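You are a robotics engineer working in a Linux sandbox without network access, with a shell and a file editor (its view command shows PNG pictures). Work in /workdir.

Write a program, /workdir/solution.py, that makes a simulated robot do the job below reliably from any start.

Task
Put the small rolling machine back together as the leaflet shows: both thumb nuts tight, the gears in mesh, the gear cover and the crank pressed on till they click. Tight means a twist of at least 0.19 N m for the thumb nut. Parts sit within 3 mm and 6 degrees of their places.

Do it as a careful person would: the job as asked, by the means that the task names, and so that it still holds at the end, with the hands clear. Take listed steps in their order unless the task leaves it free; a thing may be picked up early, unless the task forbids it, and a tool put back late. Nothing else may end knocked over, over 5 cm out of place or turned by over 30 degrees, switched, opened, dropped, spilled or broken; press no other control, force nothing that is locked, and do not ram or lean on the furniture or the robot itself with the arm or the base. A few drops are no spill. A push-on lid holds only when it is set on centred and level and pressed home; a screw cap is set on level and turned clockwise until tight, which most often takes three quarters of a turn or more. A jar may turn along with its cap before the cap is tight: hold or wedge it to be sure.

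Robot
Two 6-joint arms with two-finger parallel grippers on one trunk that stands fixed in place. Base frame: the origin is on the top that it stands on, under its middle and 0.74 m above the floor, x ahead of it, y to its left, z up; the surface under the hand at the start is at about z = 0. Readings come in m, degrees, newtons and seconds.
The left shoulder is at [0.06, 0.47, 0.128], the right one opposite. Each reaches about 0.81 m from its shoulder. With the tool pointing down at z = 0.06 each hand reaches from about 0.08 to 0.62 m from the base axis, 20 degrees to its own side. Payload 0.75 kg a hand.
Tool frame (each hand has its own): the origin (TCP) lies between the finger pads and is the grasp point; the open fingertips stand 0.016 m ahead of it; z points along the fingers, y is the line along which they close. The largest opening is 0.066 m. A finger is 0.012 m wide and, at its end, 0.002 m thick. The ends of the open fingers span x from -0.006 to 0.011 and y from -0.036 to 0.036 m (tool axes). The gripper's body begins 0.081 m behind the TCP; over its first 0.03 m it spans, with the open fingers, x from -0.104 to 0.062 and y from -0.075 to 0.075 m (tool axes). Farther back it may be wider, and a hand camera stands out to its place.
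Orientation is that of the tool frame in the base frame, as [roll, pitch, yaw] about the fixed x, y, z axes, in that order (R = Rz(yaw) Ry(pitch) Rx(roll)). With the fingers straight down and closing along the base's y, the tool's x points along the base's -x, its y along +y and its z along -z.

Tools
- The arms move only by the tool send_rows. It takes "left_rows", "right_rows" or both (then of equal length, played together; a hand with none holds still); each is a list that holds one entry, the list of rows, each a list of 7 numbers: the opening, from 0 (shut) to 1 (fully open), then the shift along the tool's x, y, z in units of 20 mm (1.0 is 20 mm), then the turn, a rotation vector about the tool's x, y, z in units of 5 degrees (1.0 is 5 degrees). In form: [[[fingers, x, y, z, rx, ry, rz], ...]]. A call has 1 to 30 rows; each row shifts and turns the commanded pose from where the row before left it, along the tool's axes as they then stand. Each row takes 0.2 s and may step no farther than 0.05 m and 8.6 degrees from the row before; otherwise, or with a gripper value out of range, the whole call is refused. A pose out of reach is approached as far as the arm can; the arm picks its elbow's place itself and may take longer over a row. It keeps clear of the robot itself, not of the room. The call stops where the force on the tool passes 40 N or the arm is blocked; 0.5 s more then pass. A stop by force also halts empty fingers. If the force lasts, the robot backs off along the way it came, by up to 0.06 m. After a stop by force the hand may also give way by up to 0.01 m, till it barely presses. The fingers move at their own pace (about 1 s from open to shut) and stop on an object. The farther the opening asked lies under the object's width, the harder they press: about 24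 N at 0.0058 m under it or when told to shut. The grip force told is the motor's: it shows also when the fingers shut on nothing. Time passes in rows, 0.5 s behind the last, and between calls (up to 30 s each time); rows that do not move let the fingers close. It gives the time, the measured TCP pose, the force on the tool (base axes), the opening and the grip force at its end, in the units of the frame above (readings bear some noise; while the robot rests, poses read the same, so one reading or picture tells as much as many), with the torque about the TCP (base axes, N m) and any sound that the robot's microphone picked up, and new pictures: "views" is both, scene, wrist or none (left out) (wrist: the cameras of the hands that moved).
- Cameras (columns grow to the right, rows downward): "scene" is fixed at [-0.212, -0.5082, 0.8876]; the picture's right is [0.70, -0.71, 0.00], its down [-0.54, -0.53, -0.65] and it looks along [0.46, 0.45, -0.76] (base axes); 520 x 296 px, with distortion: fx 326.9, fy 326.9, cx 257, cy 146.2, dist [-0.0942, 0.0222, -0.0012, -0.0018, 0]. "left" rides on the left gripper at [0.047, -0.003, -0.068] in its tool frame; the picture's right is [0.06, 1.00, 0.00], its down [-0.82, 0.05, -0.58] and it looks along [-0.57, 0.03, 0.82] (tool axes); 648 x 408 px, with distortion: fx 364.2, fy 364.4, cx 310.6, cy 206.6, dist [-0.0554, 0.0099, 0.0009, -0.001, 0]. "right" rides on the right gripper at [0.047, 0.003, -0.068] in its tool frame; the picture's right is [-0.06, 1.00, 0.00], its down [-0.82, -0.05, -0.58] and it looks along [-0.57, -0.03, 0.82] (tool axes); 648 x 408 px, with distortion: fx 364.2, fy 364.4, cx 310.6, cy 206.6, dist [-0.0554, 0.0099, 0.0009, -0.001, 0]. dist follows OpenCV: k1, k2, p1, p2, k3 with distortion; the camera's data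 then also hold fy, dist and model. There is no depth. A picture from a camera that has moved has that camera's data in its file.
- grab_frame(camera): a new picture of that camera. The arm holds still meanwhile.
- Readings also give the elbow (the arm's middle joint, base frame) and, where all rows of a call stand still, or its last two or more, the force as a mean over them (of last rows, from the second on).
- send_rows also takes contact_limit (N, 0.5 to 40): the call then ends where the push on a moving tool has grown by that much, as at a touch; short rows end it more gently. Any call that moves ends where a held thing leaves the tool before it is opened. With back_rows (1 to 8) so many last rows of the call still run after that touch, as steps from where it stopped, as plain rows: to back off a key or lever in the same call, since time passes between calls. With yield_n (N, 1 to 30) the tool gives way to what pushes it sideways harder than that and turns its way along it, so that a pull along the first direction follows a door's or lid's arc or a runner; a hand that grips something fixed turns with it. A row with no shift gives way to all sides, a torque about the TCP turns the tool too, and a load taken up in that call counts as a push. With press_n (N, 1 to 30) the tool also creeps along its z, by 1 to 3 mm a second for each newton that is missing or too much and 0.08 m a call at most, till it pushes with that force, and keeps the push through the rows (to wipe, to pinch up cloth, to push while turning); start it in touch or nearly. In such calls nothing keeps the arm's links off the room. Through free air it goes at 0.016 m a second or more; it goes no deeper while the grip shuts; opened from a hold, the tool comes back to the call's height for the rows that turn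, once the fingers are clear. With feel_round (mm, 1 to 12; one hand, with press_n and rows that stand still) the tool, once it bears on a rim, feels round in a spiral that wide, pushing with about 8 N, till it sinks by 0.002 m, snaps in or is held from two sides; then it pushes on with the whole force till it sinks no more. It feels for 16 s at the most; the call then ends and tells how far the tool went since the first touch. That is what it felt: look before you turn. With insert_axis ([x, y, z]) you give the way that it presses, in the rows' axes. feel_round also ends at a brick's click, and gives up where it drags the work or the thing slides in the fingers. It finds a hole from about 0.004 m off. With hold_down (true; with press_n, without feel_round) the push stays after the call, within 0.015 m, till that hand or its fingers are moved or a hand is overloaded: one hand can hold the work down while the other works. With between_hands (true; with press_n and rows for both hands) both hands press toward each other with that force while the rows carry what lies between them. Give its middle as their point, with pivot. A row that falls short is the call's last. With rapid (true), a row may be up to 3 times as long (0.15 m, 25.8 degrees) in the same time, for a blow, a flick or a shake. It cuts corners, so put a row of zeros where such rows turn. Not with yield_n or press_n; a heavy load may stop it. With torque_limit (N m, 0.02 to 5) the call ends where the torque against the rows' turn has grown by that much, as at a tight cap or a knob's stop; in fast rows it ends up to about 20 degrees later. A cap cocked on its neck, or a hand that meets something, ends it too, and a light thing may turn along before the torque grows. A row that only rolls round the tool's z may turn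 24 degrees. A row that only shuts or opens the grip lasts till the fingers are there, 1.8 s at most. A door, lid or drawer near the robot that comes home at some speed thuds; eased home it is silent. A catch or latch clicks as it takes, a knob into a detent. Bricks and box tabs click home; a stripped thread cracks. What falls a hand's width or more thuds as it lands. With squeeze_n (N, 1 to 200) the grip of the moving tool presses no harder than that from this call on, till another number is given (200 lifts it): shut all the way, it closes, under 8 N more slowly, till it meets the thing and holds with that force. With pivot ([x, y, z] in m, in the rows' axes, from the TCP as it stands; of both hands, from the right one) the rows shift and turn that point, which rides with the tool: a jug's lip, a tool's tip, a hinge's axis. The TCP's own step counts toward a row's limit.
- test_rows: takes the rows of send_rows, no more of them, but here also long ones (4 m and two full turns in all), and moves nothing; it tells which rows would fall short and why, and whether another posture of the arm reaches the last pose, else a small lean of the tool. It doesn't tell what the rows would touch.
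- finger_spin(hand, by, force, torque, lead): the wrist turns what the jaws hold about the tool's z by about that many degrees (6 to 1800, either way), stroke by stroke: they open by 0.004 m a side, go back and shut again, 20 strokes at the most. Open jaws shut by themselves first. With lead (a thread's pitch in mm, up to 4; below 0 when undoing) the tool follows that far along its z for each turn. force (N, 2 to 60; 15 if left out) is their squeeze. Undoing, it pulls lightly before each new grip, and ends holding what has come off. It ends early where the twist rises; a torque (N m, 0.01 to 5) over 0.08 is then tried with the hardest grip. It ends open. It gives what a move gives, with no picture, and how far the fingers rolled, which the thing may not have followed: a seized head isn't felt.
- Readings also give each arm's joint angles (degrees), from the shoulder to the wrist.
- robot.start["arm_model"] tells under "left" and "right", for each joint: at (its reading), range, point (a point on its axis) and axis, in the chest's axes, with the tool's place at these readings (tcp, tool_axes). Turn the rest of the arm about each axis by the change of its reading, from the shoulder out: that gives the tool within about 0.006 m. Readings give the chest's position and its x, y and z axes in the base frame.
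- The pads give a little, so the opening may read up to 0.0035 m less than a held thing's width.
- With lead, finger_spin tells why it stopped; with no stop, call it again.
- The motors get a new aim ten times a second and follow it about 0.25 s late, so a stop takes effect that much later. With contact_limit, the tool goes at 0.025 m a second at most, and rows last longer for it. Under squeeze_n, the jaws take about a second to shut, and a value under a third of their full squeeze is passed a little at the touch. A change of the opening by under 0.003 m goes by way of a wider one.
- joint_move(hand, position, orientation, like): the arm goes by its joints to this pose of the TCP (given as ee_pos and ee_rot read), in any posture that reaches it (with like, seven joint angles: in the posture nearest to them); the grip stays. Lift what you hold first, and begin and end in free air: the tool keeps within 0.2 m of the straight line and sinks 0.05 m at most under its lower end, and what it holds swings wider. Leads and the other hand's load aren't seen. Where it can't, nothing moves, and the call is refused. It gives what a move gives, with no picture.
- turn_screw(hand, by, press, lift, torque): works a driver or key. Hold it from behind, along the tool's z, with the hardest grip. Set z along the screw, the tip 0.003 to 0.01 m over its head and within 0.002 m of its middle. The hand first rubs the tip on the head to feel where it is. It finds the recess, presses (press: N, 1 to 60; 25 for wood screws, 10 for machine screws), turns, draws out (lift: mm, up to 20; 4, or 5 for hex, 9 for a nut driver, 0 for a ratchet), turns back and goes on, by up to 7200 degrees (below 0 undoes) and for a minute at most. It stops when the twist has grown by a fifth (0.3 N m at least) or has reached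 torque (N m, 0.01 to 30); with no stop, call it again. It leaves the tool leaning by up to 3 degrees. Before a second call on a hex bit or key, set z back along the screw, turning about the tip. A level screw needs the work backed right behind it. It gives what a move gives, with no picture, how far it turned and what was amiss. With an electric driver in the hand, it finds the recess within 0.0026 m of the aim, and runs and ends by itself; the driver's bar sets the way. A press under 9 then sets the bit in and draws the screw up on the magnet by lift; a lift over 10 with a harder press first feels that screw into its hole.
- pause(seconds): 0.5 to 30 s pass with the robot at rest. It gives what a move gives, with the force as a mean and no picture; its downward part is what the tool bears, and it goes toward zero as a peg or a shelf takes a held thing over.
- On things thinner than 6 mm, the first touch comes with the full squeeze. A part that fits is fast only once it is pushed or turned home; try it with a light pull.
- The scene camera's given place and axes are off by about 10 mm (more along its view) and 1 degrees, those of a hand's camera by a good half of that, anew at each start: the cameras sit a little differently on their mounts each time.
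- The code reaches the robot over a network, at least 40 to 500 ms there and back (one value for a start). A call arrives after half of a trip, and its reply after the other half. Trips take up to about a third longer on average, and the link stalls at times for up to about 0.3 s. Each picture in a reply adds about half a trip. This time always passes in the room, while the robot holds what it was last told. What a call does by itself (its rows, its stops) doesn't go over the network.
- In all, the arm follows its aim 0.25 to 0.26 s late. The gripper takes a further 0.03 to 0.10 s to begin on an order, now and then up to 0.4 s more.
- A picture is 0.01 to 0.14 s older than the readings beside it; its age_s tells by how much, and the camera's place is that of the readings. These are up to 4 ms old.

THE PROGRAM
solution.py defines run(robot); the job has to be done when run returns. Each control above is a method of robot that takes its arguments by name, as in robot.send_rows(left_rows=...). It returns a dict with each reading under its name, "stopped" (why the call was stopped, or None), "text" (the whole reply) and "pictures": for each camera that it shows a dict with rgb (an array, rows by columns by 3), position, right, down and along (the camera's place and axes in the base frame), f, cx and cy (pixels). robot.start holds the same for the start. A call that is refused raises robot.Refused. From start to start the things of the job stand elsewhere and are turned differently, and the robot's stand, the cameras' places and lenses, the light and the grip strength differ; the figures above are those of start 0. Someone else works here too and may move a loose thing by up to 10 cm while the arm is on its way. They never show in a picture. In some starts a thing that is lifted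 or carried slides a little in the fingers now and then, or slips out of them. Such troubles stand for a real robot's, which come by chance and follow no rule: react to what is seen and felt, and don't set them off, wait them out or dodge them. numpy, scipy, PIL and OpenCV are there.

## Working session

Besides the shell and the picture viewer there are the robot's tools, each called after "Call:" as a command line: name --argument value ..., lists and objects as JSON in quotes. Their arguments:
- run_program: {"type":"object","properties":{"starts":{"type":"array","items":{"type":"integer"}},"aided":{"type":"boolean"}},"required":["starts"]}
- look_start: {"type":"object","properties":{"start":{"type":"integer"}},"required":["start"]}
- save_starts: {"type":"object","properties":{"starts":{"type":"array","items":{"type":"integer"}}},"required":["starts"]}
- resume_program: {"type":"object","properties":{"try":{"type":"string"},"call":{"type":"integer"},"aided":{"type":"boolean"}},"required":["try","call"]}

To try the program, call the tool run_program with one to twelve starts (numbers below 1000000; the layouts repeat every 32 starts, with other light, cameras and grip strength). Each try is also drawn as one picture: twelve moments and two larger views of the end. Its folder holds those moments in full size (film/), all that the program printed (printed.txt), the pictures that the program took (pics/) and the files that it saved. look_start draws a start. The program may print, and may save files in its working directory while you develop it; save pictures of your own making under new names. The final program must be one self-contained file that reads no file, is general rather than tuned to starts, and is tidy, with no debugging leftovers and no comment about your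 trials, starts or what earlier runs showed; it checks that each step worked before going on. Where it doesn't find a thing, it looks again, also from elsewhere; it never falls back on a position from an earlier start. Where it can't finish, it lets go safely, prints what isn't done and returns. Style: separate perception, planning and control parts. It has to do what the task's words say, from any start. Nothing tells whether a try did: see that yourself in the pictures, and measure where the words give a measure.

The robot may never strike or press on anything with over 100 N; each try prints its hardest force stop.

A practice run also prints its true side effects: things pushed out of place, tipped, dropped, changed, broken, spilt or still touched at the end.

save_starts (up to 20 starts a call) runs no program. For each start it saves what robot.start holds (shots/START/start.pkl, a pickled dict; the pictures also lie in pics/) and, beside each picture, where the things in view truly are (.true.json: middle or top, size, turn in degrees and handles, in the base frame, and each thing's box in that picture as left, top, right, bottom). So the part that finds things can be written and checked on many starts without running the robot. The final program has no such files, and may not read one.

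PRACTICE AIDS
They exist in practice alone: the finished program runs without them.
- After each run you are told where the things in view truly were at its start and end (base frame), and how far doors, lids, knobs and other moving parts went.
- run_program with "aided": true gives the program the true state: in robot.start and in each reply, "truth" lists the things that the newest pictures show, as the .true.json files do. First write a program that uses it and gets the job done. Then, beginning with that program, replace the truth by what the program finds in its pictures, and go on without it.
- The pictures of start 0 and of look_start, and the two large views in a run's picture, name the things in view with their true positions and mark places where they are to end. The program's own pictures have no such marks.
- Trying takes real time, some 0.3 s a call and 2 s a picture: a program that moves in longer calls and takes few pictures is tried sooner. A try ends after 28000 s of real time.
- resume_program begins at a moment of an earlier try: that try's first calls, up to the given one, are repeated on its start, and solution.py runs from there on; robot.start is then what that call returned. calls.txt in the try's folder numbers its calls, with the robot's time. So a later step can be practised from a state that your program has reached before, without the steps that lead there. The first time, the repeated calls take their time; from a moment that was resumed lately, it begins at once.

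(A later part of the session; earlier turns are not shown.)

```bash
cd /workdir; cat src/j_crew.py src/i_arm.py
```

```text
# ---------------------------------------------------------------------------
# Control: both arms at the bench, moving about and looking
# ---------------------------------------------------------------------------

class Crew:
    """The two arms, of which one works at a time while the other stands aside."""

    def __init__(self, robot):
        self.left, self.right = self.arms = Arm(robot, "left"), Arm(robot, "right")
        self.bench = Bench([arm.chain.shoulder for arm in self.arms])
        self.active = None

    def other(self, arm):
        return self.right if arm is self.left else self.left

    @staticmethod
    def parked(arm):
        return arm.joints_for(tool_frame([0.32, 0.43 * arm.chain.sign, 0.28], -0.15 * arm.chain.sign))

    def space(self, arm, *skip, hand=None):
        """The room that an arm has once the other one stands aside: as it is, or with this bare hand."""
        other = self.other(arm)
        aside = arm_points(other.chain, self.parked(other) if self.active is other else other.q)
        return Space(arm.chain, np.vstack([self.bench.points(*skip), aside]), self.bench.wall, self.bench.floor,
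                     hand or hand_shape(round(arm.opening / MM)), None if hand else arm.load)

    def go(self, arm, q):
        if self.active is self.other(arm):
            self.park(self.active)
        self.active = arm
        for _ in range(3):
            space = self.space(arm)
            route = space.route(arm.q, q, 14 * MM) or space.route(arm.q, q, 5 * MM)
            if route is None:
                raise Trouble("there is no free way for the %s arm" % arm.side)
            stopped = arm.follow(route)
            if not stopped:
                if not arm.aim_known and not arm.load and space.gap(q) > 15 * MM:
                    before = arm.q  #dev
                    arm.take_aim(q + arm.bias(q) - arm.drift)
                    say("retook aim", (before - q) / DEG, (arm.q - q) / DEG)  #dev
                return
            say("go stopped", stopped)  #dev
            arm.move(shift(z=0.02) @ arm.tool)
        raise Trouble("the %s arm is held up: %s" % (arm.side, stopped))

    def park(self, arm):
        self.go(arm, self.parked(arm))
        self.active = None

    def look(self, arm, target, distance, bearing=0.0, slant=0.3, screens=()):
        """A picture of a target; None if the arm has no view of it."""
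        q = plan_view(self.space(arm), screens, arm.mount, target, distance, bearing, slant)
        if q is None:
            return None
        self.go(arm, q)
        return arm.picture()

    def sweep(self, coverage, take_in, enough, most):
        """Take the views of a coverage in turn until enough has been seen, or so many were taken."""
        while most and coverage.views:
            gain, arm, q = coverage.next_view(self.active)
            if enough(gain):
                return
            if self.space(arm).gap(q) > 18 * MM:
                self.go(arm, q)
                picture = arm.picture()
                take_in(picture)
                coverage.add(picture, self.bench.things())
                say("sweep", arm.side, "%.3f" % gain)  #dev
                most -= 1

    def look_for(self, shape, near, known, pictures=(), most=30):
        """Search the table for a thing, first round a likely place."""
        search, cells = Search({shape: 1}, resting, known), table_cells()
        for picture in pictures:
            search.add(picture)
        for arm in self.arms:
            if not arm.load:
                arm.set_fingers(FULL_OPENING)
            arm.picture()
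        coverage = Coverage(cells, np.exp(-norm((cells - near)[:, :2]) / 0.09), self.arms)
        self.sweep(coverage, search.add, lambda _: not search.missing(0.3), most)
        if search.missing():
            raise Trouble("the %s is lost" % shape.name)
        return search.found()[0]

    def find_machine(self):
        """The machine is not where it was: search for it from a safe height."""
        bench, machine = self.bench, self.bench.machine
        bench.floor = bench.FOG
        found = self.look_for(machine.shape, machine.middle, bench.things(machine))
        machine.pose, bench.floor = upright(found.pose[:3, 3] * [1, 1, 0], yaw_of(found.pose)), 0.0
        say("FOUND machine", six(machine.pose))  #dev


def table_cells():
    """Points all over the part of the table that the arms can work on."""
    cells = sheet_of(np.arange(-0.08, 0.56, 0.015), np.arange(-0.42, 0.7, 0.015)).reshape(-1, 3)
    return cells[norm(np.abs(cells) - [0.06, 0.47, 0]) > 0.11]


def resting(shape):
    """The ways in which a thing may rest; the first is that in which it is laid out."""
    return [shift(z=PLATE_REST), np.eye(4)] if shape is PLATE else [np.eye(4)]


class Survey:
    """The first look round: calibrates both arms, finds the parts and maps the table."""

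    VIEWS = (0.3, 0, 0.2), (0.3, 1.4, 0.5), (0.3, -1.4, 0.5), (0.3, 3.1, 0.4), (0.3, 0, 0.55), (0.27, 0, 0)

    def __init__(self, crew):
        self.crew, self.bench = crew, crew.bench
        self.pictures = {arm: [] for arm in crew.arms}

    def run(self):
        crew = self.crew
        for arm in (crew.right, crew.left):
            arm.draw_in()
        crew.park(crew.right)
        for arm in crew.arms:
            self.find_mount(arm)
        self.calibrate(crew.left, HOUSING, np.array([0.24, 0.12, 0]))
        plate = self.find_landmark(crew.left, PLATE, np.array([0.34, -0.04, 0]), rough=False)
        self.align(plate, self.calibrate(crew.right, PLATE, plate[:3, 3]))
        self.take_stock()

    @staticmethod
    def find_mount(arm):
        shots = []
        for opening in (0.03, 0.008, FULL_OPENING):
            arm.set_fingers(opening)
            arm.picture()
            shots.append((Picture(arm.reply["pictures"][arm.side]), arm.opening))
        arm.mount = fit_mount(shots, arm.mount)

    def find_landmark(self, arm, shape, near, rough):
        """The pose of a large thing, looked for round a likely place."""
        cells, found = table_cells(), []

        def take_in(picture):
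            found.extend(fit for fit in sightings(Overhead(picture), shape, resting(shape)[0], rough=rough)
                         if fit.support > 0.75)

        self.crew.sweep(Coverage(cells, np.exp(-norm(cells - near) / 0.06), [arm]), take_in, lambda _: found, 12)
        if not found:
            raise Trouble("the %s was not found" % shape.name)
        return upright(found[0].pose[:3, 3] * [1, 1, 0], yaw_of(found[0].pose)) @ resting(shape)[0]

    def calibrate(self, arm, shape, near):
        """Learn an arm's errors from views all round one thing; gives that thing's pose."""
        for _ in range(3):
            calibration = Calibration(arm.chain, arm.mount, self.find_landmark(arm, shape, near, rough=True))
            pictures = []
            for distance, bearing, slant in self.VIEWS:
                landmark = Thing(shape, calibration.landmark())
                picture = self.crew.look(arm, landmark.middle * [1, 1, 0.6], distance + 0.03 * (shape is PLATE),
                                         bearing, slant)
                if picture is None:
                    continue
                spread = calibration.spread(arm.q) if calibration.views else \
                    spread_about(inv(landmark.pose) @ picture.pose, 10, 10, 8, 2.5, 2.5, 4)
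                fit = locate(picture, shape, landmark.pose, spread)
                if fit.support > 0.65:
                    calibration.add(arm.q, inv(picture.pose) @ fit.pose, fit.information)
                    arm.mount = calibration.mount()
                    pictures.append(picture)
            if len(pictures) >= 4:
                self.pictures[arm] = pictures
                say("calibrated", arm.side, len(pictures), calibration.x[:9] / DEG)  #dev
                return calibration.landmark()
        raise Trouble("the %s arm could not be calibrated" % arm.side)

    def align(self, by_left, by_right):
        """Correct both waists so that the arms agree on where one thing lies."""
        left, right = (np.cross(Z, T[:3, 3] - arm.chain.shoulder)[:2] for arm, T in zip(self.crew.arms, (by_left, by_right)))
        turns = np.linalg.solve(np.c_[left, -right], (by_right - by_left)[:2, 3])
        say("align", turns / DEG, "yaw left", wrap(yaw_of(by_left) + turns[0] - yaw_of(by_right) - turns[1], np.pi) / DEG)  #dev
        if np.abs(turns).max() < 4.5 * DEG:
            for arm, turn in zip(self.crew.arms, turns):
                arm.chain.offsets = arm.chain.offsets - arm.chain.sign * turn * np.eye(6)[0]

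    def take_stock(self):
        crew, bench = self.crew, self.bench
        search, pictures = Search(LOOSE, lambda shape: resting(shape)[:1]), []
        cells = table_cells()
        cells = np.vstack([cells, cells[(cells[:, 1] > 0.1) & (cells[:, 1] < 0.58) & (cells[:, 0] > 0.05)][::2] + 0.08 * Z])
        coverage = Coverage(cells, np.ones(len(cells)), crew.arms)

        def take_in(picture):
            search.add(picture)
            pictures.append(picture)

        for arm, earlier in self.pictures.items():
            for picture in earlier:
                picture.pose = arm.chain.true_pose(picture.joints) @ arm.mount
                take_in(picture)
                coverage.add(picture, bench.things())
        crew.sweep(coverage, take_in, lambda gain: gain < 0.02 and not search.missing(), 24)
        found = search.found()
        for thing in found:
            thing.pose = upright(thing.pose[:3, 3] * [1, 1, 0], yaw_of(thing.pose)) @ resting(thing.shape)[0]
        if HOUSING in search.missing():
            raise Trouble("the housing was not found")
        bench.machine = next(thing for thing in found if thing.shape is HOUSING)
        bench.parts = [thing for thing in found if thing.shape is not HOUSING]
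        bench.fixtures += [Thing(REST, shift(z=-PLATE_REST) @ part.pose) for part in found if part.shape is PLATE]
        for _ in range(4):
            if find_rack(crew, pictures, RACKED):
                break
            crew.sweep(coverage, take_in, lambda _: False, 3)
        else:
            raise Trouble("the rack was not found")
        for picture in pictures:
            bench.table.add(picture, bench.things())
        bench.read_map()
        bench.floor = 0.0


def find_rack(crew, pictures, racked):
    """Find the rack by the parts in it and enter both; tells whether that worked."""
    bench = crew.bench
    for guess in rack_guesses(pictures, racked):
        things = [Thing(shape, guess @ pose(p=np.array(place) * MM)) for shape, place in racked]
        picture = crew.look(crew.left, apply(guess, 0.08 * Z), 0.32, slant=0.35)
        pictures += [picture] if picture else []
        seen = []
        for thing, (_, place) in zip(things, racked):
            others = [other for other in things if other is not thing] + [Thing(RACK, guess)]
            views = sorted(pictures, key=lambda view: -view.shows(thing.skin).mean())[:3]
            fit = max((locate(view, thing.shape, thing.pose, rest_spread(thing.shape, thing.pose, 5, 1), others)
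                       for view in views), key=lambda fit: fit.support * min(fit.count, 80))
            if fit.support > 0.6:
                thing.pose = upright([*fit.pose[:2, 3], thing.pose[2, 3]], yaw_of(guess))
                seen.append((np.array(place[:2]) * MM, fit.pose[:2, 3]))
        say("rack", six(guess), len(seen))  #dev
        if len(seen) >= max(len(racked) - 1, 1):
            bench.rack = Thing(RACK, level_fit(*map(np.array, zip(*seen))) if len(seen) > 2 else guess)
            for thing in things:
                thing.pose = upright(thing.pose[:3, 3], yaw_of(bench.rack.pose))
            bench.parts += things
            return True
    return False


# ---------------------------------------------------------------------------
# Control: one arm
# ---------------------------------------------------------------------------

FULL_OPENING = 0.066


class Dropped(Trouble):
    """A part has left the fingers."""

    def __init__(self, part):
        super().__init__("the %s slipped out of the fingers" % part.shape.name)
        self.part = part


class Arm:
    """Moves an arm by its joints, allowing for their friction, and takes its pictures."""

    PLAY = np.array([0.35, 0.48, 0.41, 0.16, 0.12, 0.33]) * DEG
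    STILL = np.array([0.1, 0.1, 0.13, 0.1, 0.1, 0.15]) * DEG

    def __init__(self, robot, side):
        self.robot, self.side = robot, side
        shoulder = np.add(robot.start["chest position"], robot.start["arm_model"][side]["point"][1])
        self.chain = Chain(side, shoulder)
        self.read(robot.start)
        self.mount = inv(self.chain.forward(self.q)) @ Picture(robot.start["pictures"][side]).pose
        self.aim, self.aim_known, self.drift, self.grip = self.q, False, np.zeros(6), 1.0
        self.load, self.last_picture, self.latched = None, None, False

    def read(self, reply):
        self.reply = reply
        R = Rotation.from_euler("xyz", reply[self.side + "_ee_rot"], degrees=True).as_matrix()
        rough = np.delete(reply[self.side + "_joint angles"], 2) * DEG
        q = self.chain.inverse(pose(R, reply[self.side + "_ee_pos"]))
        self.q = q if q is not None and np.abs(q - rough).max() < DEG else rough
        self.opening = reply[self.side + "_opening"]
        self.force = np.array(reply[self.side + "_contact_force"])
        self.torque = np.array(reply[self.side + "_wrist_torque"])

    @property
    def tool(self):
        return self.chain.true_pose(self.q)

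    @property
    def held(self):
        """The load where it is now."""
        return Thing(self.load.shape, self.tool @ self.load.pose)

    def bias(self, q):
        """How far a joint's aim must lie from it to bear the arm's weight."""
        upper, _, hand = self.chain.levers(q)
        prior = [0, -0.68 - 0.5 * upper - 0.4 * hand, -0.47 - 0.7 * upper + 0.6 * hand, 0, 0.2 * upper - hand, 0]
        return np.array(prior) * DEG + self.drift

    def take_aim(self, aim):
        """Give the arm an aim outright, so that the rows go on from a known one; tells whether it took it."""
        T = self.chain.forward(aim)
        angles = Rotation.from_matrix(T[:3, :3]).as_euler("xyz", degrees=True)
        try:
            self.read(self.robot.joint_move(hand=self.side, position=T[:3, 3].tolist(), orientation=angles.tolist(),
                                            like=list(self.reply[self.side + "_joint angles"])))
        except self.robot.Refused:
            return False
        self.aim, self.aim_known, self.drift = aim, True, np.zeros(6)
        return True

    def draw_in(self):
        """Take a first aim, a little up and with the elbow well bent."""
        here = self.chain.forward(self.q)
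        for back in (0.0, 0.03, 0.06, 0.09, 0.12):
            inward = unit((self.chain.shoulder - here[:3, 3]) * [1, 1, 0])
            aim = self.chain.inverse(pose(p=0.025 * Z + back * inward) @ here)
            if aim is not None and aim[2] > 45 * DEG and self.take_aim(aim):
                return

    def rows_along(self, aims, pace):
        rows, last = [], self.aim
        for q in aims:
            n = 1
            while True:
                poses = [self.chain.forward(last + (q - last) * i / n) for i in range(n + 1)]
                steps = np.array([untwist(inv(A) @ B) for A, B in zip(poses, poses[1:])])
                excess = max(norm(steps[:, :3]).max() / pace, norm(steps[:, 3:]).max() / (8.3 * DEG))
                if excess <= 1:
                    break
                n = max(n + 1, int(n * excess))
            for i, step in enumerate(steps):
                row = np.r_[self.grip, step[:3] / 0.02, step[3:] / (5 * DEG)]
                rows.append((row.tolist(), last + (q - last) * (i + 1) / n))
            last = q
        return rows

    def send(self, aims, pace=0.04, **options):
        """Send the joints through these aims; tells why the arm stopped, if it did."""
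        rows = self.rows_along(aims, pace)
        for first in range(0, len(rows), 30):
            batch = rows[first:first + 30]
            self.read(self.robot.send_rows(**{self.side + "_rows": [[row for row, _ in batch]]}, **options))
            stopped = self.reply["stopped"] or ("out of reach" if "out of reach" in self.reply["text"] else None)
            self.aim, self.aim_known = (self.q, False) if stopped else (batch[-1][1], self.aim_known)
            for sound in re.findall(r"\b(?:snap|click|pop)\b", self.reply["text"]):
                self.latched = sound != "pop"
            if self.load and self.opening < 0.4 * HANDLING[self.load.shape].width * MM:
                part, self.load = self.held, None
                raise Dropped(part)
            if stopped:
                return stopped
        return None

    def follow(self, path, free=True, **options):
        """Go through joint readings, with the aim ahead of each joint by its friction."""
        aims, last, sense = [], self.q, np.zeros(6)
        for q in path:
            moves = np.abs(q - last) > self.STILL
            sense = np.where(moves, np.sign(q - last), sense)
            aims.append(q + self.bias(q) + sense * self.PLAY)
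            last = np.where(moves, q, last)
        stopped = self.send(aims + aims[-1:], **options)
        if free and not stopped:
            lead = self.aim - self.q - self.bias(self.q)
            expected = np.where(sense != 0, sense * self.PLAY, np.clip(lead, -self.PLAY, self.PLAY))
            self.drift = np.clip(self.drift + 0.55 * (lead - expected), -2.5 * DEG, 2.5 * DEG)
        return stopped

    def joints_for(self, T):
        q = self.chain.joints_for(T)
        if q is None:
            raise Trouble("a pose is out of reach")
        return q

    def move(self, T, pace=0.012, **options):
        """Move the tool straight to a pose."""
        A = self.tool
        n = int(max(norm(T[:3, 3] - A[:3, 3]) / (0.8 * pace), norm(untwist(inv(A) @ T)[3:]) / (6 * DEG))) + 1
        return self.follow([self.joints_for(blend(A, T, (i + 1) / n)) for i in range(n)], **options)

    def settle(self, T, across=0.9 * MM, up=1.0 * MM, turn=0.6 * DEG, point=(0, 0, 0), tries=6, free=True):
        """Repeat a move until a point of the tool is near enough; the demand eases with each try."""
        for n in range(tries):
            miss, ease = apply(T, point) - apply(self.tool, point), 1 + 0.12 * n
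            if norm(miss[:2]) < across * ease and abs(miss[2]) < up * ease \
                    and norm(untwist(inv(T) @ self.tool)[3:]) < turn * ease:
                break
            self.follow([self.joints_for(T)], free)

    def set_fingers(self, opening, **options):
        self.grip = float(np.clip(opening / FULL_OPENING, 0, 1))
        self.send([self.aim] * 2, **options)

    def let_go(self):
        """Open the fingers a little; gives the load as it was left."""
        part, self.load = self.held, None
        self.set_fingers(self.opening + RELEASE)
        return part

    def see_load(self, picture, others=(), fresh=False):
        """Find how the load sits in the fingers now."""
        shape, place = self.load.shape, self.load.pose
        closing = unit(Y - place[1, 2] * place[:3, 2])
        pinch = inv(place) @ pose(np.c_[np.cross(closing, place[:3, 2]), closing, place[:3, 2]], PAD)
        turn = 3 if shape in (GEAR, CRANK) else 0.5
        tight = (1, 0.3, 1, 0.4, 0.7, turn) if fresh else (0.4, 0.1, 0.5, 0.1, 0.2, turn / 3)
        fit = track(picture, shape, self.tool @ place, spread_about(pinch, *tight),
                    spread_about(pinch, 2, 0.3, 3, 0.4, 3, turn), others)
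        if fit.support > 0.45:
            self.load.pose = inv(self.tool) @ fit.pose
        return fit.support > 0.45

    def picture(self):
        self.send([self.aim], views="wrist")
        picture = self.last_picture = Picture(self.reply["pictures"][self.side])
        picture.pose, picture.joints = self.tool @ self.mount, self.q
        picture.mask_fingers(self.mount, self.opening)
        return picture

    def preview(self, q):
        """The last picture's frame, moved to where the camera stands at these joints."""
        picture = copy.copy(self.last_picture)
        picture.pose = self.chain.true_pose(q) @ self.mount
        return picture
```

```bash
cd /workdir; cat src/e_scan.py src/g_plan.py
```

```text
# ---------------------------------------------------------------------------
# Perception: finding things anywhere on the table
# ---------------------------------------------------------------------------

def sheet_of(xs, ys):
    """A grid of points on the table."""
    return np.stack(np.meshgrid(xs, ys, [0.0], indexing="ij"), -1)[:, :, 0]


class Overhead:
    """A picture's edges as they would lie on level planes, to slide outlines over."""

    CELL, LAYER, HALF, MARGIN = 1.5 * MM, 4 * MM, 190, 80

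    def __init__(self, picture):
        self.picture = picture
        eye, along = picture.pose[:3, 3], picture.pose[:3, 2]
        self.grid = sheet_of(*(eye + 0.8 * eye[2] * along)[:2, None] + np.arange(-self.HALF, self.HALF) * self.CELL)
        wood, seen = (cv2.blur(image, (101, 101)) for image in picture.colour_at("wood", self.grid))
        self.on_table = wood > 0.2 * seen + 0.02
        self.tone = cv2.GaussianBlur(np.sqrt(picture.light) * 255, (0, 0), 0.5)

    @lru_cache(10)
    def layer(self, level):
        points = apply(inv(self.picture.pose), self.grid + level * self.LAYER * Z).astype(np.float32)
        pixels = self.picture.project(points)
        free = cv2.erode(sample(self.picture.free, pixels), np.ones((3, 3))) > 0.99
        tone = sample(self.tone, pixels)
        gy, gx = cv2.Sobel(tone, -1, 1, 0) / 4, cv2.Sobel(tone, -1, 0, 1) / 4
        return edge_channels(gx, gy, 1.0), free

    @lru_cache(100)
    def answer(self, level, sector, signed):
        """How well each cell fits an edge whose normal lies in a sector of 15 degrees, in hundredths."""
        channels, free = self.layer(level)
        angle, first = (sector * 15 * DEG, 2) if signed else (sector * 30 * DEG, 0)
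        fit = np.float32(np.cos(angle)) * channels[..., first] + np.float32(np.sin(angle)) * channels[..., first + 1]
        fit = cv2.blur(cv2.dilate(100 * fit * np.abs(fit), np.ones((3, 3))), (2, 2), anchor=(0, 0))
        return np.pad(np.where(free, fit, 25).astype(np.int16), self.MARGIN)

    def candidates(self, shape, rest, most):
        """(score, pose) where the outline of a thing that rests like this fits best."""
        points, normals, signs = outline(shape, rest)
        middle = (points.min(0) + points.max(0)) / 2 * [1, 1, 0]
        period = shape.period if lean_of(rest) < DEG else 2 * np.pi
        n = int(period * norm((points - middle)[:, :2]).max() / (4 * MM)) + 1
        size = 2 * self.HALF
        best, turns = np.full((size, size), -9999, np.int16), np.zeros((size, size))
        for yaw in np.arange(n) * period / n:
            cells = np.rint((points - middle) @ rot(-yaw * Z) / [self.CELL, self.CELL, self.LAYER]).astype(int)
            sectors = np.rint((normals + yaw) / (15 * DEG)).astype(int) % np.where(signs, 24, 12)
            total = np.zeros((size, size), np.int16)
            for (i, j, level), sector, sign in zip(cells + [self.MARGIN, self.MARGIN, 0], sectors, signs):
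                total += self.answer(level, sector, sign != 0)[i:i + size, j:j + size]
            turns[total > best] = yaw
            best = np.maximum(best, total)
        best, found = best * self.on_table, []
        for _ in range(most):
            i, j = np.unravel_index(best.argmax(), best.shape)
            found.append((best[i, j] / len(points) / 100, upright(self.grid[i, j], turns[i, j]) @ pose(p=-middle) @ rest))
            best[max(i - 10, 0):i + 11, max(j - 10, 0):j + 11] = 0
        return found


def outline(shape, rest, most=64):
    """Points, directions of the normals and signs of the level edges that a resting thing shows from above."""
    points, tangents, signs = shape.edges(apply(inv(rest), 5 * Z))
    hidden = sum(shape.hides(points, apply(inv(rest), [np.cos(a), np.sin(a), 2]), -0.35 * MM) for a in range(6))
    hidden[len(shape.points):] = 0
    keep = np.flatnonzero((np.abs(tangents @ rest[2, :3]) < 0.3) & (hidden < 2))
    keep = keep[np.unique(np.linspace(0, len(keep) - 1, most).astype(int))]
    tangents = tangents[keep] @ rest[:3, :3].T
    return apply(rest, points[keep]), np.arctan2(-tangents[:, 0], tangents[:, 1]), signs[keep]


def stands_free(picture, thing):
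    """Whether a thing is mostly in view, with bare wood round it."""
    if picture.shows(apply(thing.pose, thing.shape.points)).mean() < 0.6:
        return False
    outside = np.ones(picture.free.shape, np.uint8)
    for solid in thing.shape.solid_corners:
        pixels = np.rint(picture.pixels(apply(thing.pose, solid))).astype(np.int32)
        cv2.fillConvexPoly(outside, cv2.convexHull(pixels), 0)
    gap = cv2.distanceTransform(outside, cv2.DIST_L2, 3) * norm(thing.middle - picture.pose[:3, 3]) / picture.focal[0]
    band = (gap > 4 * MM) & (gap < 12 * MM)
    return picture.colours["wood"][band].sum() > 0.35 * picture.free[band].sum()


def rest_spread(shape, T, across, up=1.5, lean=0.4):
    """The spread of a resting thing whose place is known to so many mm."""
    turn = 0 if shape.period == 0 and lean_of(T) < DEG else 8 if shape is GEAR else 3
    return spread_about(inv(T) @ pose(p=T[:3, 3]), across, across, up, lean, lean, turn)


def sightings(overhead, shape, rest, known=(), rough=False):
    """Fits of the things of one shape that a picture seems to show, apart from known things."""
    picture, fits = overhead.picture, []
    for score, T in overhead.candidates(shape, rest, 2 if shape.corners.max() > 0.03 else 5):
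        thing = Thing(shape, T)
        if score < 0.33 or any(other.distance(thing.middle) < 5 * MM for other in known) \
                or not stands_free(picture, thing):
            continue
        spread = rest_spread(shape, T, 4, 10, 3) if rough else rest_spread(shape, T, 2.5)
        guesses = [T, T @ upright((0, 0, 0), np.pi)] if len(shape.flanks) > 1 and shape is not CRANK else [T]
        fits.append(max((locate(picture, shape, guess, spread, known) for guess in guesses), key=lambda f: f.support))
    return [fit for fit in fits if fit.support > 0.62]


class Search:
    """Gathers the sightings of wanted things from many pictures and weighs them."""

    SURE, LIKELY = 0.55, 0.12

    def __init__(self, wanted, rests, known=()):
        self.wanted, self.rests, self.known = wanted, rests, list(known)
        self.hunches = []

    def add(self, picture):
        overhead, sure = Overhead(picture), self.found(self.SURE)
        for shape in self.missing(self.SURE):
            for rest in self.rests(shape):
                for fit in sightings(overhead, shape, rest, self.known + sure):
                    thing, merit = Thing(shape, fit.pose), fit.support - 0.6
                    quality = merit / norm(thing.middle - picture.pose[:3, 3]) ** 2
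                    self.hunches.append((thing, merit, quality))

    def found(self, least=LIKELY):
        """The things that were seen well enough, no two in one place and no more than are wanted."""
        def total(thing):
            return sum(merit for other, merit, _ in self.hunches
                       if other.shape is thing.shape and norm(other.middle - thing.middle) < 15 * MM)

        chosen = []
        for thing, _, quality in sorted(self.hunches, key=lambda hunch: (-round(total(hunch[0]), 6), -hunch[2])):
            room = sum(other.shape is thing.shape for other in chosen) < self.wanted[thing.shape]
            if room and total(thing) >= least and all(other.distance(thing.middle) > 5 * MM for other in chosen):
                chosen.append(thing)
        return chosen

    def missing(self, least=LIKELY):
        shapes = [thing.shape for thing in self.found(least)]
        return [shape for shape, count in self.wanted.items() if shapes.count(shape) < count]


def rack_guesses(pictures, racked):
    """Likely poses of the rack, from where blue wipers and black tubes stand."""
    cell, margin = 3 * MM, 30
    grid = sheet_of(np.arange(-0.1, 0.65, cell), np.arange(-0.3, 0.7, cell))
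    columns = {}
    for shape, colour in ((WIPER, "blue"), (TUBE, "black")):
        hits, seen = np.sum([picture.colour_at(colour, grid + z * Z)
                             for picture in pictures for z in (0.035, 0.065, 0.095, 0.12)], 0)
        columns[shape] = np.pad(cv2.dilate(hits / (seen + 3), np.ones((3, 3))), margin)
    guesses = []
    for yaw in np.arange(0, 360, 2) * DEG:
        total = 0
        for shape, place in racked:
            if shape in columns:
                i, j = np.rint(rot(yaw * Z) @ place * MM / cell).astype(int)[:2] + margin
                total = total + columns[shape][i:i + grid.shape[0], j:j + grid.shape[1]] * (1 + (shape is WIPER))
        guesses.append((np.max(total), upright(grid.reshape(-1, 3)[np.argmax(total)], yaw)))
    chosen = []
    for _, T in sorted(guesses, key=lambda guess: -guess[0]):
        if all(abs(wrap(yaw_of(T) - yaw_of(other))) > 20 * DEG for other in chosen):
            chosen.append(T)
    return chosen[:3]


class TableMap:
    """Where the pictures have shown bare table, and what follows for wall, leaflets and clutter."""

    CELL = 4 * MM
    XS, YS = np.arange(-0.2, 0.8, CELL), np.arange(-0.8, 0.8, CELL)
    NEAREST_LEAFLET, NEAREST_WALL = 0.41, 0.57

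    def __init__(self):
        self.grid = sheet_of(self.XS, self.YS)
        self.wood, self.seen = np.zeros((2,) + self.grid.shape[:2])

    def add(self, picture, things):
        wood, seen = picture.colour_at("wood", self.grid)
        eye = picture.pose[:3, 3]
        seen *= norm(self.grid - eye) < 0.52
        cells = seen > 0
        for thing in things:
            seen[cells] *= ~thing.hides(self.grid[cells], eye)
        self.wood += wood * seen
        self.seen += seen

    def covered(self, things, margin):
        """The cells under things or within a margin of them."""
        image = np.zeros(self.wood.shape, np.uint8)
        for thing in things:
            cells = (apply(thing.pose, thing.shape.corners)[:, 1::-1] - [self.YS[0], self.XS[0]]) / self.CELL
            cv2.fillConvexPoly(image, cv2.convexHull(np.rint(cells).astype(np.int32)), 1)
        return cv2.distanceTransform(1 - image, cv2.DIST_L2, 3) * self.CELL <= margin

    def clear(self, things):
        """Count the places of these things as table: they are allowed for as things."""
        cells = self.covered(things, 16 * MM)
        self.wood[cells] = self.seen[cells] = 1

    @property
    def bare(self):
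        return self.wood > 0.4 * self.seen + 0.3

    def wall(self):
        """How far to the left the table is known to reach."""
        bare = cv2.morphologyEx(self.bare.astype(np.uint8), cv2.MORPH_OPEN, np.ones((5, 5)))
        rows = bare[(self.XS > 0.15) & (self.XS < 0.6)].sum(0) >= 15
        return max(self.NEAREST_WALL, self.YS[rows].max(initial=0))

    def leaflet_front(self):
        """For each y, the x at which a leaflet may begin."""
        bare = cv2.morphologyEx(self.bare.astype(np.uint8), cv2.MORPH_OPEN, np.ones((5, 5)))
        bare[self.XS < self.NEAREST_LEAFLET] = 1
        blocked = cv2.dilate(bare, np.ones((12, 1)), anchor=(0, 0)) == 0
        blocked[-1] = True
        return self.XS[blocked.argmax(0)]

    def obstacles(self):
        """Points on the leaning leaflets, and over whatever else is not bare table."""
        front = self.leaflet_front()
        foot = np.c_[cv2.erode(front[None], np.ones((1, 3)))[0], self.YS, 0 * front][::3]
        leaflets = [foot + z * np.array([LEAFLET_LEAN, 0, 1]) for z in np.linspace(0, LEAFLET_HEIGHT, 15)]
        strange = cv2.erode(((self.seen > 0.5) & ~self.bare).astype(np.uint8), np.ones((2, 2))) > 0
        strange &= (self.XS[:, None] < front - 0.01) & (self.XS[:, None] > 0.0) & (self.YS < -0.25)
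        low = self.grid[::2, ::2][strange[::2, ::2]]
        far = sheet_of(np.arange(0.17, 0.45, 0.025), np.arange(-0.8, -0.42, 0.025)).reshape(-1, 3)
        return np.vstack(leaflets + [low + z * Z for z in (0.015, 0.04)] + [far + z * Z for z in (0.07, 0.115)])

    def free_spots(self, things, radius):
        """Places on bare table with so much room round them."""
        free = (self.bare & ~self.covered(things, 0)).astype(np.uint8)
        room = cv2.distanceTransform(cv2.morphologyEx(free, cv2.MORPH_CLOSE, np.ones((2, 2))), cv2.DIST_L2, 3)
        return self.grid[::5, ::5][room[::5, ::5] * self.CELL > radius]


# ---------------------------------------------------------------------------
# Planning: free room, routes and views
# ---------------------------------------------------------------------------

DOWN = np.diag([-1.0, 1.0, -1.0])


def tool_frame(p, yaw, tilt=0.0):
    """A tool with level closing line; a tilt above 0 makes its camera look down more steeply."""
    return pose(rot(yaw * Z) @ DOWN @ rot(tilt * Y), p)


class Space:
    """The room that is free for an arm with a given hand and load."""

    FAR = 0.025

    def __init__(self, chain, points, wall, floor, hand, load):
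        self.chain, self.hand, self.load = chain, hand, load
        self.points, self.wall, self.floor = points, wall, floor
        self.tree = cKDTree(points)

    def hand_gap(self, T):
        """The least distance of the hand and its load from the things."""
        gap = self.FAR
        for shape, place in [(self.hand, T)] + ([(self.load.shape, T @ self.load.pose)] if self.load else []):
            low, high = shape.bounds + [[-self.FAR], [self.FAR]]
            offsets = self.points - apply(place, (low + high) / 2)
            local = offsets[np.einsum("nk,nk->n", offsets, offsets) < norm(high - low) ** 2 / 4] @ place[:3, :3]
            local = local[np.all(np.abs(local) < (high - low) / 2, 1)] + (low + high) / 2
            if len(local):
                gap = min(gap, shape.distance(local).min())
        return gap

    def line_gap(self, a, b):
        """The least distance of a line from the things."""
        return self.tree.query(np.linspace(a, b, int(norm(b - a) / 0.015) + 2), distance_upper_bound=0.08)[0].min()

    def gap(self, q, table=True):
        """The least distance of arm, hand and load from things, wall and table."""
        T, axes, joints = self.chain.links(q + self.chain.slack(q))
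        corners = apply(T, self.hand.corners)
        body = corners[self.hand.corners[:, 2] < -0.015]
        if self.load:
            corners = np.vstack([corners, apply(T @ self.load.pose, self.load.shape.corners)])
        shoulder, _, elbow, wrist = joints[:4]
        crook = shoulder + rot(-0.195 * axes[1]) @ (elbow - shoulder)
        gaps = [self.hand_gap(T), (corners if table else body)[:, 2].min() - self.floor,
                self.wall - corners[:, 1].max(),
                self.wall - max(crook[1] + 0.005 + 0.045 * abs(axes[1, 1]), wrist[1] + 0.03)]
        for a, b, radius in ((shoulder, crook, 0.035), (crook, elbow, 0.035), (elbow, wrist, 0.035)):
            gaps.append(self.line_gap(a, b) - radius)
        return min(gaps)

    def sweep_is_free(self, a, b, margin, ends):
        """Whether a move by the joints keeps the margin; near the route's ends less will do."""
        n = int(travel(a, b) / 0.02) + 2
        for i in np.argsort(np.arange(1, n + 1) * 0.618 % 1):
            q = a + (b - a) * (i + 1) / n
            wanted = min([margin] + [gap - MM + 6 * margin * travel(q, end) for end, gap in ends])
            if self.gap(q) < wanted:
                return False
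        return True

    def ways_out(self, q):
        """(cost, waypoints) of moves that lift the hand out from among the things."""
        T = self.chain.true_pose(q)
        inward = unit((self.chain.shoulder - T[:3, 3]) * [1, 1, 0])
        first = self.chain.joints_for(shift(z=0.03) @ T)
        ways = [(0.0, [q])]
        for rise, back in itertools.product((0.03, 0.08, 0.14, 0.22), (0.0, 0.06, -0.06)):
            top = self.chain.joints_for(pose(p=rise * Z + back * inward) @ T)
            if top is not None and np.abs(top - q).max() < 80 * DEG:
                ways.append((rise + abs(back), [q, top] if first is None or rise < 0.05 else [q, first, top]))
        return ways

    def route(self, start, goal, margin):
        """Joint waypoints from start to goal: straight if that is free, else over or round the things."""
        ends = [(start, self.gap(start)), (goal, self.gap(goal))]
        known = {}

        def free(*path):
            for a, b in zip(path, path[1:]):
                key = (a.tobytes(), b.tobytes())
                if key not in known:
                    known[key] = self.sweep_is_free(a, b, margin, ends)
                if not known[key]:
                    return False
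            return True

        outs, homes = self.ways_out(start), self.ways_out(goal)
        for (_, out), (_, home) in sorted(itertools.product(outs, homes), key=lambda p: p[0][0] + p[1][0])[:60]:
            if free(*out) and free(*home) and free(out[-1], home[-1]):
                return (out + home[::-1])[1:]
        trees = [[way for _, way in ways if free(*way)] for ways in (outs, homes)]
        rng = np.random.default_rng(0)
        for n in range(900):
            grown, other = trees[n % 2], trees[1 - n % 2]
            q = grown[rng.integers(len(grown))][-1] + rng.normal(size=6) * rng.choice([3, 8, 20]) * DEG
            q = np.clip(q + rng.uniform(0, 0.4) * (other[0][0] - q), Chain.LOW, Chain.HIGH)
            way, back = (min(tree, key=lambda way: travel(way[-1], q)) for tree in (grown, other))
            if free(way[-1], q):
                grown.append(way + [q])
                if free(q, back[-1]):
                    path = (way + [q] + back[::-1])[::-1 if n % 2 else 1]
                    for i in range(len(path) - 2, 0, -1):
                        if free(path[i - 1], path[i + 1]):
                            del path[i]
                    return path[1:]
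        return None


def travel(a, b):
    """About how far the hand's outermost points go between two sets of joints."""
    return np.abs(b - a) @ [0.45, 0.45, 0.4, 0.22, 0.22, 0.12]


def arm_points(chain, q):
    """An arm that stands still, as an obstacle for the other one."""
    T, _, (shoulder, _, elbow, wrist, *_) = chain.links(q + chain.slack(q))
    things = [Thing(ARM_HAND, T)]
    for a, b in ((shoulder, elbow), (elbow, wrist)):
        along = unit(b - a)
        across = unit(np.cross(along, [0.1, 0.2, 1.3]))
        things.append(Thing(ARM_LINK, pose(np.c_[across, np.cross(along, across), along], a)))
    return np.vstack([thing.skin for thing in things])


def strain(q):
    """A cost that grows as joints near their limits and the wrist twists."""
    room = np.minimum(q - Chain.LOW, Chain.HIGH - q)
    return np.sum(np.maximum(0, 1 - room / (12 * DEG)) ** 2) + 0.15 * q[3] ** 2 + 0.05 * q[5] ** 2


def view_joints(chain, mount, target, distance, bearing, slant, roll):
    """Joints that show a target a little above the picture's middle, clear of the fingers.

    The camera stands at a slant off the vertical, on a bearing counted from that of the shoulder.
    """
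    bearing += yaw_to(chain.shoulder - target)
    towards = -np.array([np.sin(slant) * np.cos(bearing), np.sin(slant) * np.sin(bearing), np.cos(slant)])
    eye = target - distance * towards
    right = unit(np.cross(rot((yaw_to(eye - chain.shoulder) + roll) * Z)[:, 0], towards))
    R = np.c_[right, np.cross(towards, right), towards] @ rot(-14 * DEG * X)
    return chain.joints_for(pose(R, eye) @ inv(mount))


def plan_view(space, screens, mount, target, distance, bearing, slant):
    """Joints for a view of a target past the screens, as near to the wished one as may be; None if there are none."""
    changes = itertools.product((0, 0.03, 0.06, 0.1, 0.16), (0, 0.4, -0.4, 1.2, -1.2, np.pi), (0, -0.25, 0.25, 0.5),
                                (0, 0.6, -0.6, 1.2, -1.2, 2, -2, 3))
    best, least = None, np.inf
    for cost, (farther, aside, lower, roll) in sorted((np.abs(c) @ [8, 0.7, 2, 0.2], c) for c in changes):
        if cost > least:
            break
        q = view_joints(space.chain, mount, target, distance + farther, bearing + aside, slant + lower, roll)
        if q is None or cost + strain(q) > least or space.gap(q) < 18 * MM:
            continue
        eye = (space.chain.true_pose(q) @ mount)[:3, 3]
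        if not any(thing.hides(target + 0.01 * np.array([X, Y, -X, -Y]), eye).any() for thing in screens):
            best, least = q, cost + strain(q)
    return best


class Coverage:
    """Chooses views that show what has not been looked at, the likeliest places first."""

    def __init__(self, cells, weights, arms):
        self.cells, self.weights = cells, weights / weights.sum()
        self.views = []
        targets = sheet_of(np.arange(-0.04, 0.62, 0.11), np.arange(-0.44, 0.6, 0.11)).reshape(-1, 3)
        angles = (0, 0, 0), (0, 0.55, 0), (np.pi, 0.4, 0), (1.6, 0.45, 0), (-1.6, 0.45, 0), (0, 0.1, 1.5), (0, 0.1, -1.5)
        for arm, target, view in itertools.product(arms, targets, angles):
            q = view_joints(arm.chain, arm.mount, target, 0.35 + 0.06 * view[1], *view)
            if q is not None and strain(q) < 1:
                self.views.append((arm, q, self.shown(arm.preview(q))))

    def shown(self, picture):
        return picture.shows(self.cells) & (norm(self.cells - picture.pose[:3, 3]) < 0.45)

    def add(self, picture, things):
        shown = self.shown(picture)
        for thing in things:
            shown[shown] &= ~thing.hides(self.cells[shown], picture.pose[:3, 3])
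        self.weights[shown] *= 0.2

    def next_view(self, active):
        """(gain, arm, joints) of the best view that is left, which is then spent."""
        gains = [self.weights[shown].sum() * (1 if arm is active else 0.5) / (1 + travel(arm.q, q))
                 for arm, q, shown in self.views]
        arm, q, shown = self.views.pop(np.argmax(gains))
        return self.weights[shown].sum(), arm, q
```

```bash
cd /workdir; cat src/h_grasp.py src/k_fetch.py
```

```text
# ---------------------------------------------------------------------------
# Planning: grips that suit both where a part waits and where it goes
# ---------------------------------------------------------------------------

PAD = np.array([1.0, 0.0, 9.0]) * MM
TIP_ENDS = np.array([[-5, 0, 16], [9.5, 0, 16]]) * MM
TILTS = np.array([0] + [sign * tilt for tilt in (9, 18, 24, 30, 36, 42, 50) for sign in (1, -1)]) * DEG
SPARE, RELEASE = 12 * MM, 9 * MM


@dataclass
class Berth:
    """A pose of a part, which it enters and leaves straight up and down over so much height."""
    pose: np.ndarray
    rise: float = 30 * MM


def grip_on(shape, turn, tilt, lowest, pad):
    """The tool's pose in a part's frame, with the fingertips no lower than given."""
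    T = tool_frame((0, 0, 0), turn, tilt) @ shift(-pad * MM, 0, -PAD[2])
    return shift(z=max(HANDLING[shape].tips * MM, lowest) - apply(T, TIP_ENDS)[:, 2].min()) @ T


def hand_on(shape):
    """The room that a hand takes as it holds a part and lets go of it."""
    return hand_shape(HANDLING[shape].width, RELEASE / MM)


def clearing(shape):
    """How far the hand rises from a grip until it is clear of the part."""
    return shape.bounds[1, 2] - HANDLING[shape].tips * MM + 14 * MM


def column_cost(space, T, rise, wanted):
    """The cost of moving the tool straight up and down over a pose."""
    joints = [space.chain.joints_for(shift(z=h) @ T) for h in (0, rise / 2, rise)]
    if any(q is None for q in joints) or np.abs(joints[0] - joints[-1]).max() > 70 * DEG:
        return np.inf
    least = np.inf
    for q in joints:
        least = min(least, space.gap(q, table=False))
        if least < 0.5 * MM:
            return np.inf
    return max(map(strain, joints)) + 3 * max(0, 1 - least / wanted) ** 2


def softness(chain, T):
    """A cost for fine work far out, where the arm gives way."""
    return (norm((T[:3, 3] - chain.shoulder)[:2]) / 0.52) ** 6


def place_options(space, shape, grip, goal):
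    """(cost, pose) of the part at its goal, in all its like-looking turns, the best first."""
    period = shape.period or np.pi / 12
    poses = [goal.pose @ upright((0, 0, 0), k * period) for k in range(round(2 * np.pi / period))]
    costs = [column_cost(space, T @ grip, max(goal.rise, clearing(shape)), 6 * MM) for T in poses]
    return sorted(((cost, T) for cost, T in zip(costs, poses) if cost < np.inf), key=lambda option: option[0])


def plan_grip(space, shape, source, goal):
    """(cost, grip) of the best grip for carrying a part from one berth to another; the cost may be endless."""
    best = np.inf, None
    lowest = 1.2 * MM - min(source.pose[2, 3], goal.pose[2, 3])
    turns = HANDLING[shape].turns or np.arange(24) * np.pi / 12
    for tilt in TILTS:
        fixed = 2 * abs(tilt) + softness(space.chain, goal.pose) + 0.45 * softness(space.chain, source.pose)
        if tilt < 0 and (is_tall(shape) or shape is PLATE):
            fixed += 8 * tilt ** 2
        if best[0] < fixed:
            continue
        grips = [grip_on(shape, turn, tilt, lowest, pad) for turn in turns for pad in HANDLING[shape].pads]
        costs = [column_cost(space, source.pose @ grip, max(source.rise, clearing(shape)), 10 * MM) for grip in grips]
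        for k in np.argsort(costs)[:4 if shape.period > TOOTH else 1]:
            if fixed + costs[k] < best[0]:
                for cost, _ in place_options(space, shape, grips[k], goal)[:1]:
                    best = min(best, (fixed + costs[k] + cost, grips[k]), key=lambda option: option[0])
    return best


def plan_relay(giver, taker, shape, source, goal, spots):
    """(cost, berth) of a place on the table where one arm can leave a part for the other."""
    def farness(spot):
        return sum(softness(space.chain, pose(p=spot)) for space in (giver, taker))

    best, tried = (np.inf, None), []
    for spot in sorted(spots, key=farness):
        if best[0] < 2.0 + 0.3 * len(tried) or len(tried) == 8:
            break
        if all(norm(spot - other) > 0.05 for other in tried):
            tried.append(spot)
            for yaw in np.arange(0, shape.period, 45 * DEG) if shape.period else [0]:
                berth = Berth(upright(spot, yaw))
                cost = plan_grip(taker, shape, berth, goal)[0]
                if cost < best[0]:
                    best = min(best, (cost + plan_grip(giver, shape, source, berth)[0], berth), key=lambda o: o[0])
    return best


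def plan_inspection(space, preview, machine, spread, point, hover):
    """Lookouts from which the camera sees the machine past the load, each with its height over the hover."""
    home, options, given = space.chain.joints_for(hover), [], []
    if home is None:
        raise Trouble("the machine is out of reach")
    offsets = [np.zeros(3)] + [r * np.array([np.cos(a), np.sin(a), 0])
                               for r in (0.03, 0.05, 0.08, 0.12, 0.17) for a in (np.arange(8) * np.pi / 4)]
    for rise, offset in itertools.product((0, 0.025, 0.055), offsets):
        T = pose(p=machine.pose[:3, :3] @ offset + rise * Z) @ hover
        q = space.chain.joints_for(T)
        if q is not None and np.abs(q - home).max() < 50 * DEG:
            doubt, count = doubt_left(preview(q), machine, spread, point, [Thing(space.load.shape, T @ space.load.pose)])
            cost = doubt / (0.25 * MM) + 3 * max(0, 1 - count / 90) + (norm(offset) + rise) / 0.08 + strain(q)
            options.append((cost + 2 * (space.load.shape is WIPER and abs(offset[1]) < 0.02), T, rise))
    for cost, T, rise in sorted(options, key=lambda option: option[0]):
        if any(norm(T[:3, 3] - other) < 0.05 for other in given):
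            continue
        joints = [space.chain.joints_for(blend(T, shift(z=rise) @ hover, t)) for t in np.arange(7) / 6]
        if all(q is not None and space.gap(q) > wanted * MM for q, wanted in zip(joints, (6, 2, 1, 0, 0, -0.5, -0.5))):
            say("inspection", (T - hover)[:3, 3] / MM @ machine.pose[:3, :3], "cost %.2f" % cost)  #dev
            given.append(T[:3, 3])
            yield T, rise
    yield hover, 0.0


def plan_stroke(space, nut):
    """(cost, grips) for the longest clockwise turn of a nut; the grips are in the nut's frame."""
    best = np.inf, None
    turns = -np.arange(24) * np.pi / 12
    for tilt in TILTS:
        fixed = 3 * abs(tilt) + softness(space.chain, nut)
        if best[0] < fixed + 1:
            break
        grips = [grip_on(NUT, turn, tilt, 9.5 * MM, 0) for turn in turns]
        joints = [space.chain.joints_for(nut @ grip) for grip in grips]
        free = [q is not None and np.all(np.minimum(q - Chain.LOW, Chain.HIGH - q) > 2 * DEG)
                and space.gap(q) > 2.5 * MM for q in joints]
        for first in np.flatnonzero(free):
            run = [first]
            while len(run) < 23 and free[(run[-1] + 1) % 24] \
                    and np.abs(joints[(run[-1] + 1) % 24] - joints[run[-1]]).max() < 45 * DEG:
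                run.append((run[-1] + 1) % 24)
            cost = fixed + 20 / max(len(run) - 1, 0.01)
            if len(run) > 4 and cost < best[0] and column_cost(space, nut @ grips[first], 0.035, 6 * MM) < np.inf:
                best = cost, [grips[k] for k in run]
    return best


def plan_nudge(space, machine, side):
    """(cost, poses) on which shut fingertips reach in beside a wiper that leans outward and push it upright."""
    best = np.inf, None
    for yaw, tilt, height in itertools.product((90, -90, 75, -75, 105, -105), (35, -35, 45, -45, 60, -60, 75, -75), (80, 62)):
        face = np.sign(yaw * tilt)
        T = tool_frame((0, 0, 0), yaw * DEG, tilt * DEG) @ shift(-(8.7 if tilt > 0 else -1.2) * MM, 0, -16 * MM)
        poses = [machine @ pose(p=np.array([side * (SLOT_X + x), face * y, height]) * MM) @ T
                 for x, y in ((12, 55), (12, 6), (4.3, 6))]
        joints = [space.chain.joints_for(T) for T in poses]
        if all(q is not None and space.gap(q) > gap * MM for q, gap in zip(joints, (10, 1, -4))):
            cost = max(map(strain, joints)) + softness(space.chain, machine) + (abs(tilt) + abs(abs(yaw) - 90) * 3 - height) / 90
            best = min(best, (cost, poses), key=lambda option: option[0])
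    return best


# ---------------------------------------------------------------------------
# Control: fetching parts
# ---------------------------------------------------------------------------

class Fetcher:
    """Brings a part into the hand of an arm that can take it to its goal."""

    RELAY_COST = 1.5

    def __init__(self, crew):
        self.crew, self.bench = crew, crew.bench
        self.source, self.failures = None, {}

    def fetch(self, shape, goal, twins_goal):
        """Gives the arm that then holds the part."""
        self.failures = dict.fromkeys(self.crew.arms, 0)
        for _ in range(9):
            if not any(part.shape is shape for part in self.bench.parts):
                self.find_again(shape, self.bench.machine.middle)
            arm, part, relay = self.choose([part for part in self.bench.parts if part.shape is shape], goal, twins_goal)
            if not self.take(arm, part, relay or goal):
                self.failures[arm] += 1
            elif relay is None:
                return arm
            else:
                self.put_down(arm, relay)
        raise Trouble("the %s could not be picked up" % shape.name)

    def choose(self, parts, goal, twins_goal):
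        """(arm, part, relay) for the part that suits the goal best, with an eye to where its twin has to go."""
        plans = []
        for part in parts:
            cost, arm, relay = self.plan(part, goal)
            if twins_goal and is_tall(part.shape):
                cost += sum(min(self.plan(twin, twins_goal)[0], 50) for twin in parts if twin is not part)
            plans.append((cost, arm, part, relay))
        cost, *best = min(plans, key=lambda plan: plan[0])
        if cost == np.inf:
            raise Trouble("no arm can bring the %s to its place" % parts[0].shape.name)
        return best

    def space(self, arm, part):
        return self.crew.space(arm, part, hand=hand_on(part.shape))

    def berth_of(self, part):
        if self.bench.machine.distance(part.middle) < 8 * MM:
            return Berth(part.pose, max((LONG_TOP if part.pose[2, 3] > 0.1 else DECK) * MM + 8 * MM - part.pose[2, 3], 0))
        return Berth(part.pose, HANDLING[part.shape].lift * MM)

    def plan(self, part, goal):
        """(cost, arm, relay): who takes the part, and where it is left for the other arm, if it must be."""
        crew, shape, source = self.crew, part.shape, self.berth_of(part)
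        spaces = {arm: self.space(arm, part) for arm in crew.arms}
        plans = [(plan_grip(spaces[arm], shape, source, goal)[0] + self.failures[arm], arm, None) for arm in crew.arms]
        if min(plan[0] for plan in plans) > self.RELAY_COST + 1.5 and shape in LOOSE:
            taker = min(crew.arms, key=lambda arm: softness(arm.chain, goal.pose))
            giver = crew.other(taker)
            cost, relay = plan_relay(spaces[giver], spaces[taker], shape, source, goal, self.spots(part))
            plans.append((cost + self.RELAY_COST + self.failures[giver], giver, relay))
        say("plans", shape.name, ["%.1f" % plan[0] for plan in plans])  #dev
        return min(plans, key=lambda plan: plan[0])

    def spots(self, part):
        radius = norm(part.shape.corners[:, :2]).max()
        for margin in (0.04, 0.025, 0.012):
            spots = self.bench.table.free_spots(self.bench.things(part), radius + margin)
            spots = spots[(spots[:, 0] > 0.1) & (np.abs(spots[:, 1]) < 0.25)]
            if len(spots) > 5:
                break
        return spots

    def sees(self, picture, part, spread):
        """Correct a part's pose by a picture; tells whether it shows the part there."""
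        fit = locate(picture, part.shape, part.pose, spread, self.bench.near(part))
        if fit.support < 0.5 or fit.count < 16:
            return False
        if part.shape in (BUSH, NUT, GEAR) and part.pose[2, 3] < 5 * MM:
            # The size of so small a thing tells less of its distance than the table does.
            sight = fit.pose[:3, 3] - picture.pose[:3, 3]
            fit.pose[:3, 3] += 0.65 * (part.pose[2, 3] - fit.pose[2, 3]) * sight / sight[2]
        part.pose = fit.pose
        return True

    def sight(self, arm, part):
        """Look at a part from near by; if it is not there, search for it and tell so."""
        shape, pictures = part.shape, []
        top = apply(part.pose, [0, 0, shape.bounds[1, 2] - 5 * MM])
        arm.set_fingers(FULL_OPENING)
        for distance, bearing, across in ((0.15, 0, 5), (0.2, 1, 9), (0.2, -1, 9)):
            picture = self.crew.look(arm, top, distance + 0.03 * (shape is PLATE), bearing + self.failures[arm] // 2, 0.4,
                                     self.bench.near(part))
            if picture:
                if self.sees(picture, part, rest_spread(shape, part.pose, across, 1.5, 1.5 if is_tall(shape) else 0.3)):
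                    return True
                pictures.append(picture)
        if pictures:
            say("MISSING", shape.name)  #dev
            self.bench.parts.remove(part)
            self.find_again(shape, part.middle, pictures)
        return not pictures

    def take(self, arm, part, goal):
        """Pick a part up; tells whether the arm then holds it."""
        crew, shape, width = self.crew, part.shape, HANDLING[part.shape].width * MM
        if not self.sight(arm, part):
            return False
        self.source = self.berth_of(part)
        _, grip = plan_grip(self.space(arm, part), shape, self.source, goal)
        if grip is None:
            return False
        arm.set_fingers(width + SPARE)
        crew.go(arm, arm.joints_for(shift(z=max(clearing(shape), 0.025)) @ part.pose @ grip))
        if not self.sees(arm.picture(), part, rest_spread(shape, part.pose, 1.4, 0.8, 0.3)):
            return False
        T = part.pose @ grip
        stopped = arm.move(shift(z=6 * MM) @ T)
        arm.settle(shift(z=6 * MM) @ T, 2 * MM, 2 * MM, DEG, PAD, 2)
        stopped = stopped or arm.move(T)
        arm.settle(T, 1.1 * MM, 0.9 * MM, 0.8 * DEG, PAD)
        if not stopped and norm(apply(arm.tool, PAD) - apply(T, PAD)) < 3.5 * MM:
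            arm.set_fingers(0)
        say("pick", arm.side, shape.name, "tilt %.0f" % (np.arcsin(grip[2, 0]) / DEG), six(inv(T) @ arm.tool), "open", arm.opening, arm.reply[arm.side + "_grasp_force"], arm.force)  #dev
        if not -3.5 * MM < arm.opening - width < 2.5 * MM:
            arm.set_fingers(width + SPARE)
            arm.move(shift(z=clearing(shape)) @ T)
            arm.aim_known = False
            return False
        astray = untwist(inv(arm.tool) @ T) * [1, 0, 1, 0, 1, shape is CRANK]
        arm.load = Thing(shape, twist(astray) @ inv(grip))
        self.bench.parts.remove(part)
        arm.move(shift(z=self.source.rise) @ arm.tool)
        arm.see_load(arm.picture(), fresh=True)
        return True

    def put_down(self, arm, berth):
        """Stand the load on a berth and enter it as a part that waits."""
        shape = arm.load.shape
        options = place_options(self.crew.space(arm, hand=hand_on(shape)), shape, inv(arm.load.pose), berth)
        place = options[0][1] if options else berth.pose
        self.crew.go(arm, arm.joints_for(shift(z=berth.rise) @ place @ inv(arm.load.pose)))
        arm.see_load(arm.picture())
        T = place @ inv(arm.load.pose)
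        arm.move(shift(z=berth.rise) @ T)
        arm.settle(shift(z=berth.rise) @ T, point=arm.load.pose[:3, 3], up=3 * MM, tries=3)
        arm.move(shift(z=-1.5 * MM) @ T, pace=0.005, free=False)
        part = arm.let_go()
        part.pose = upright([*part.pose[:2, 3], place[2, 3]], yaw_of(part.pose))
        self.bench.parts.append(part)
        arm.move(shift(z=max(clearing(shape), 0.025)) @ arm.tool)

    def find_again(self, shape, near, pictures=()):
        """Look for a part that has been moved or dropped, and enter it."""
        self.bench.parts.append(self.crew.look_for(shape, near, self.bench.things(), pictures))
        say("FOUND", shape.name, six(self.bench.parts[-1].pose))  #dev
```

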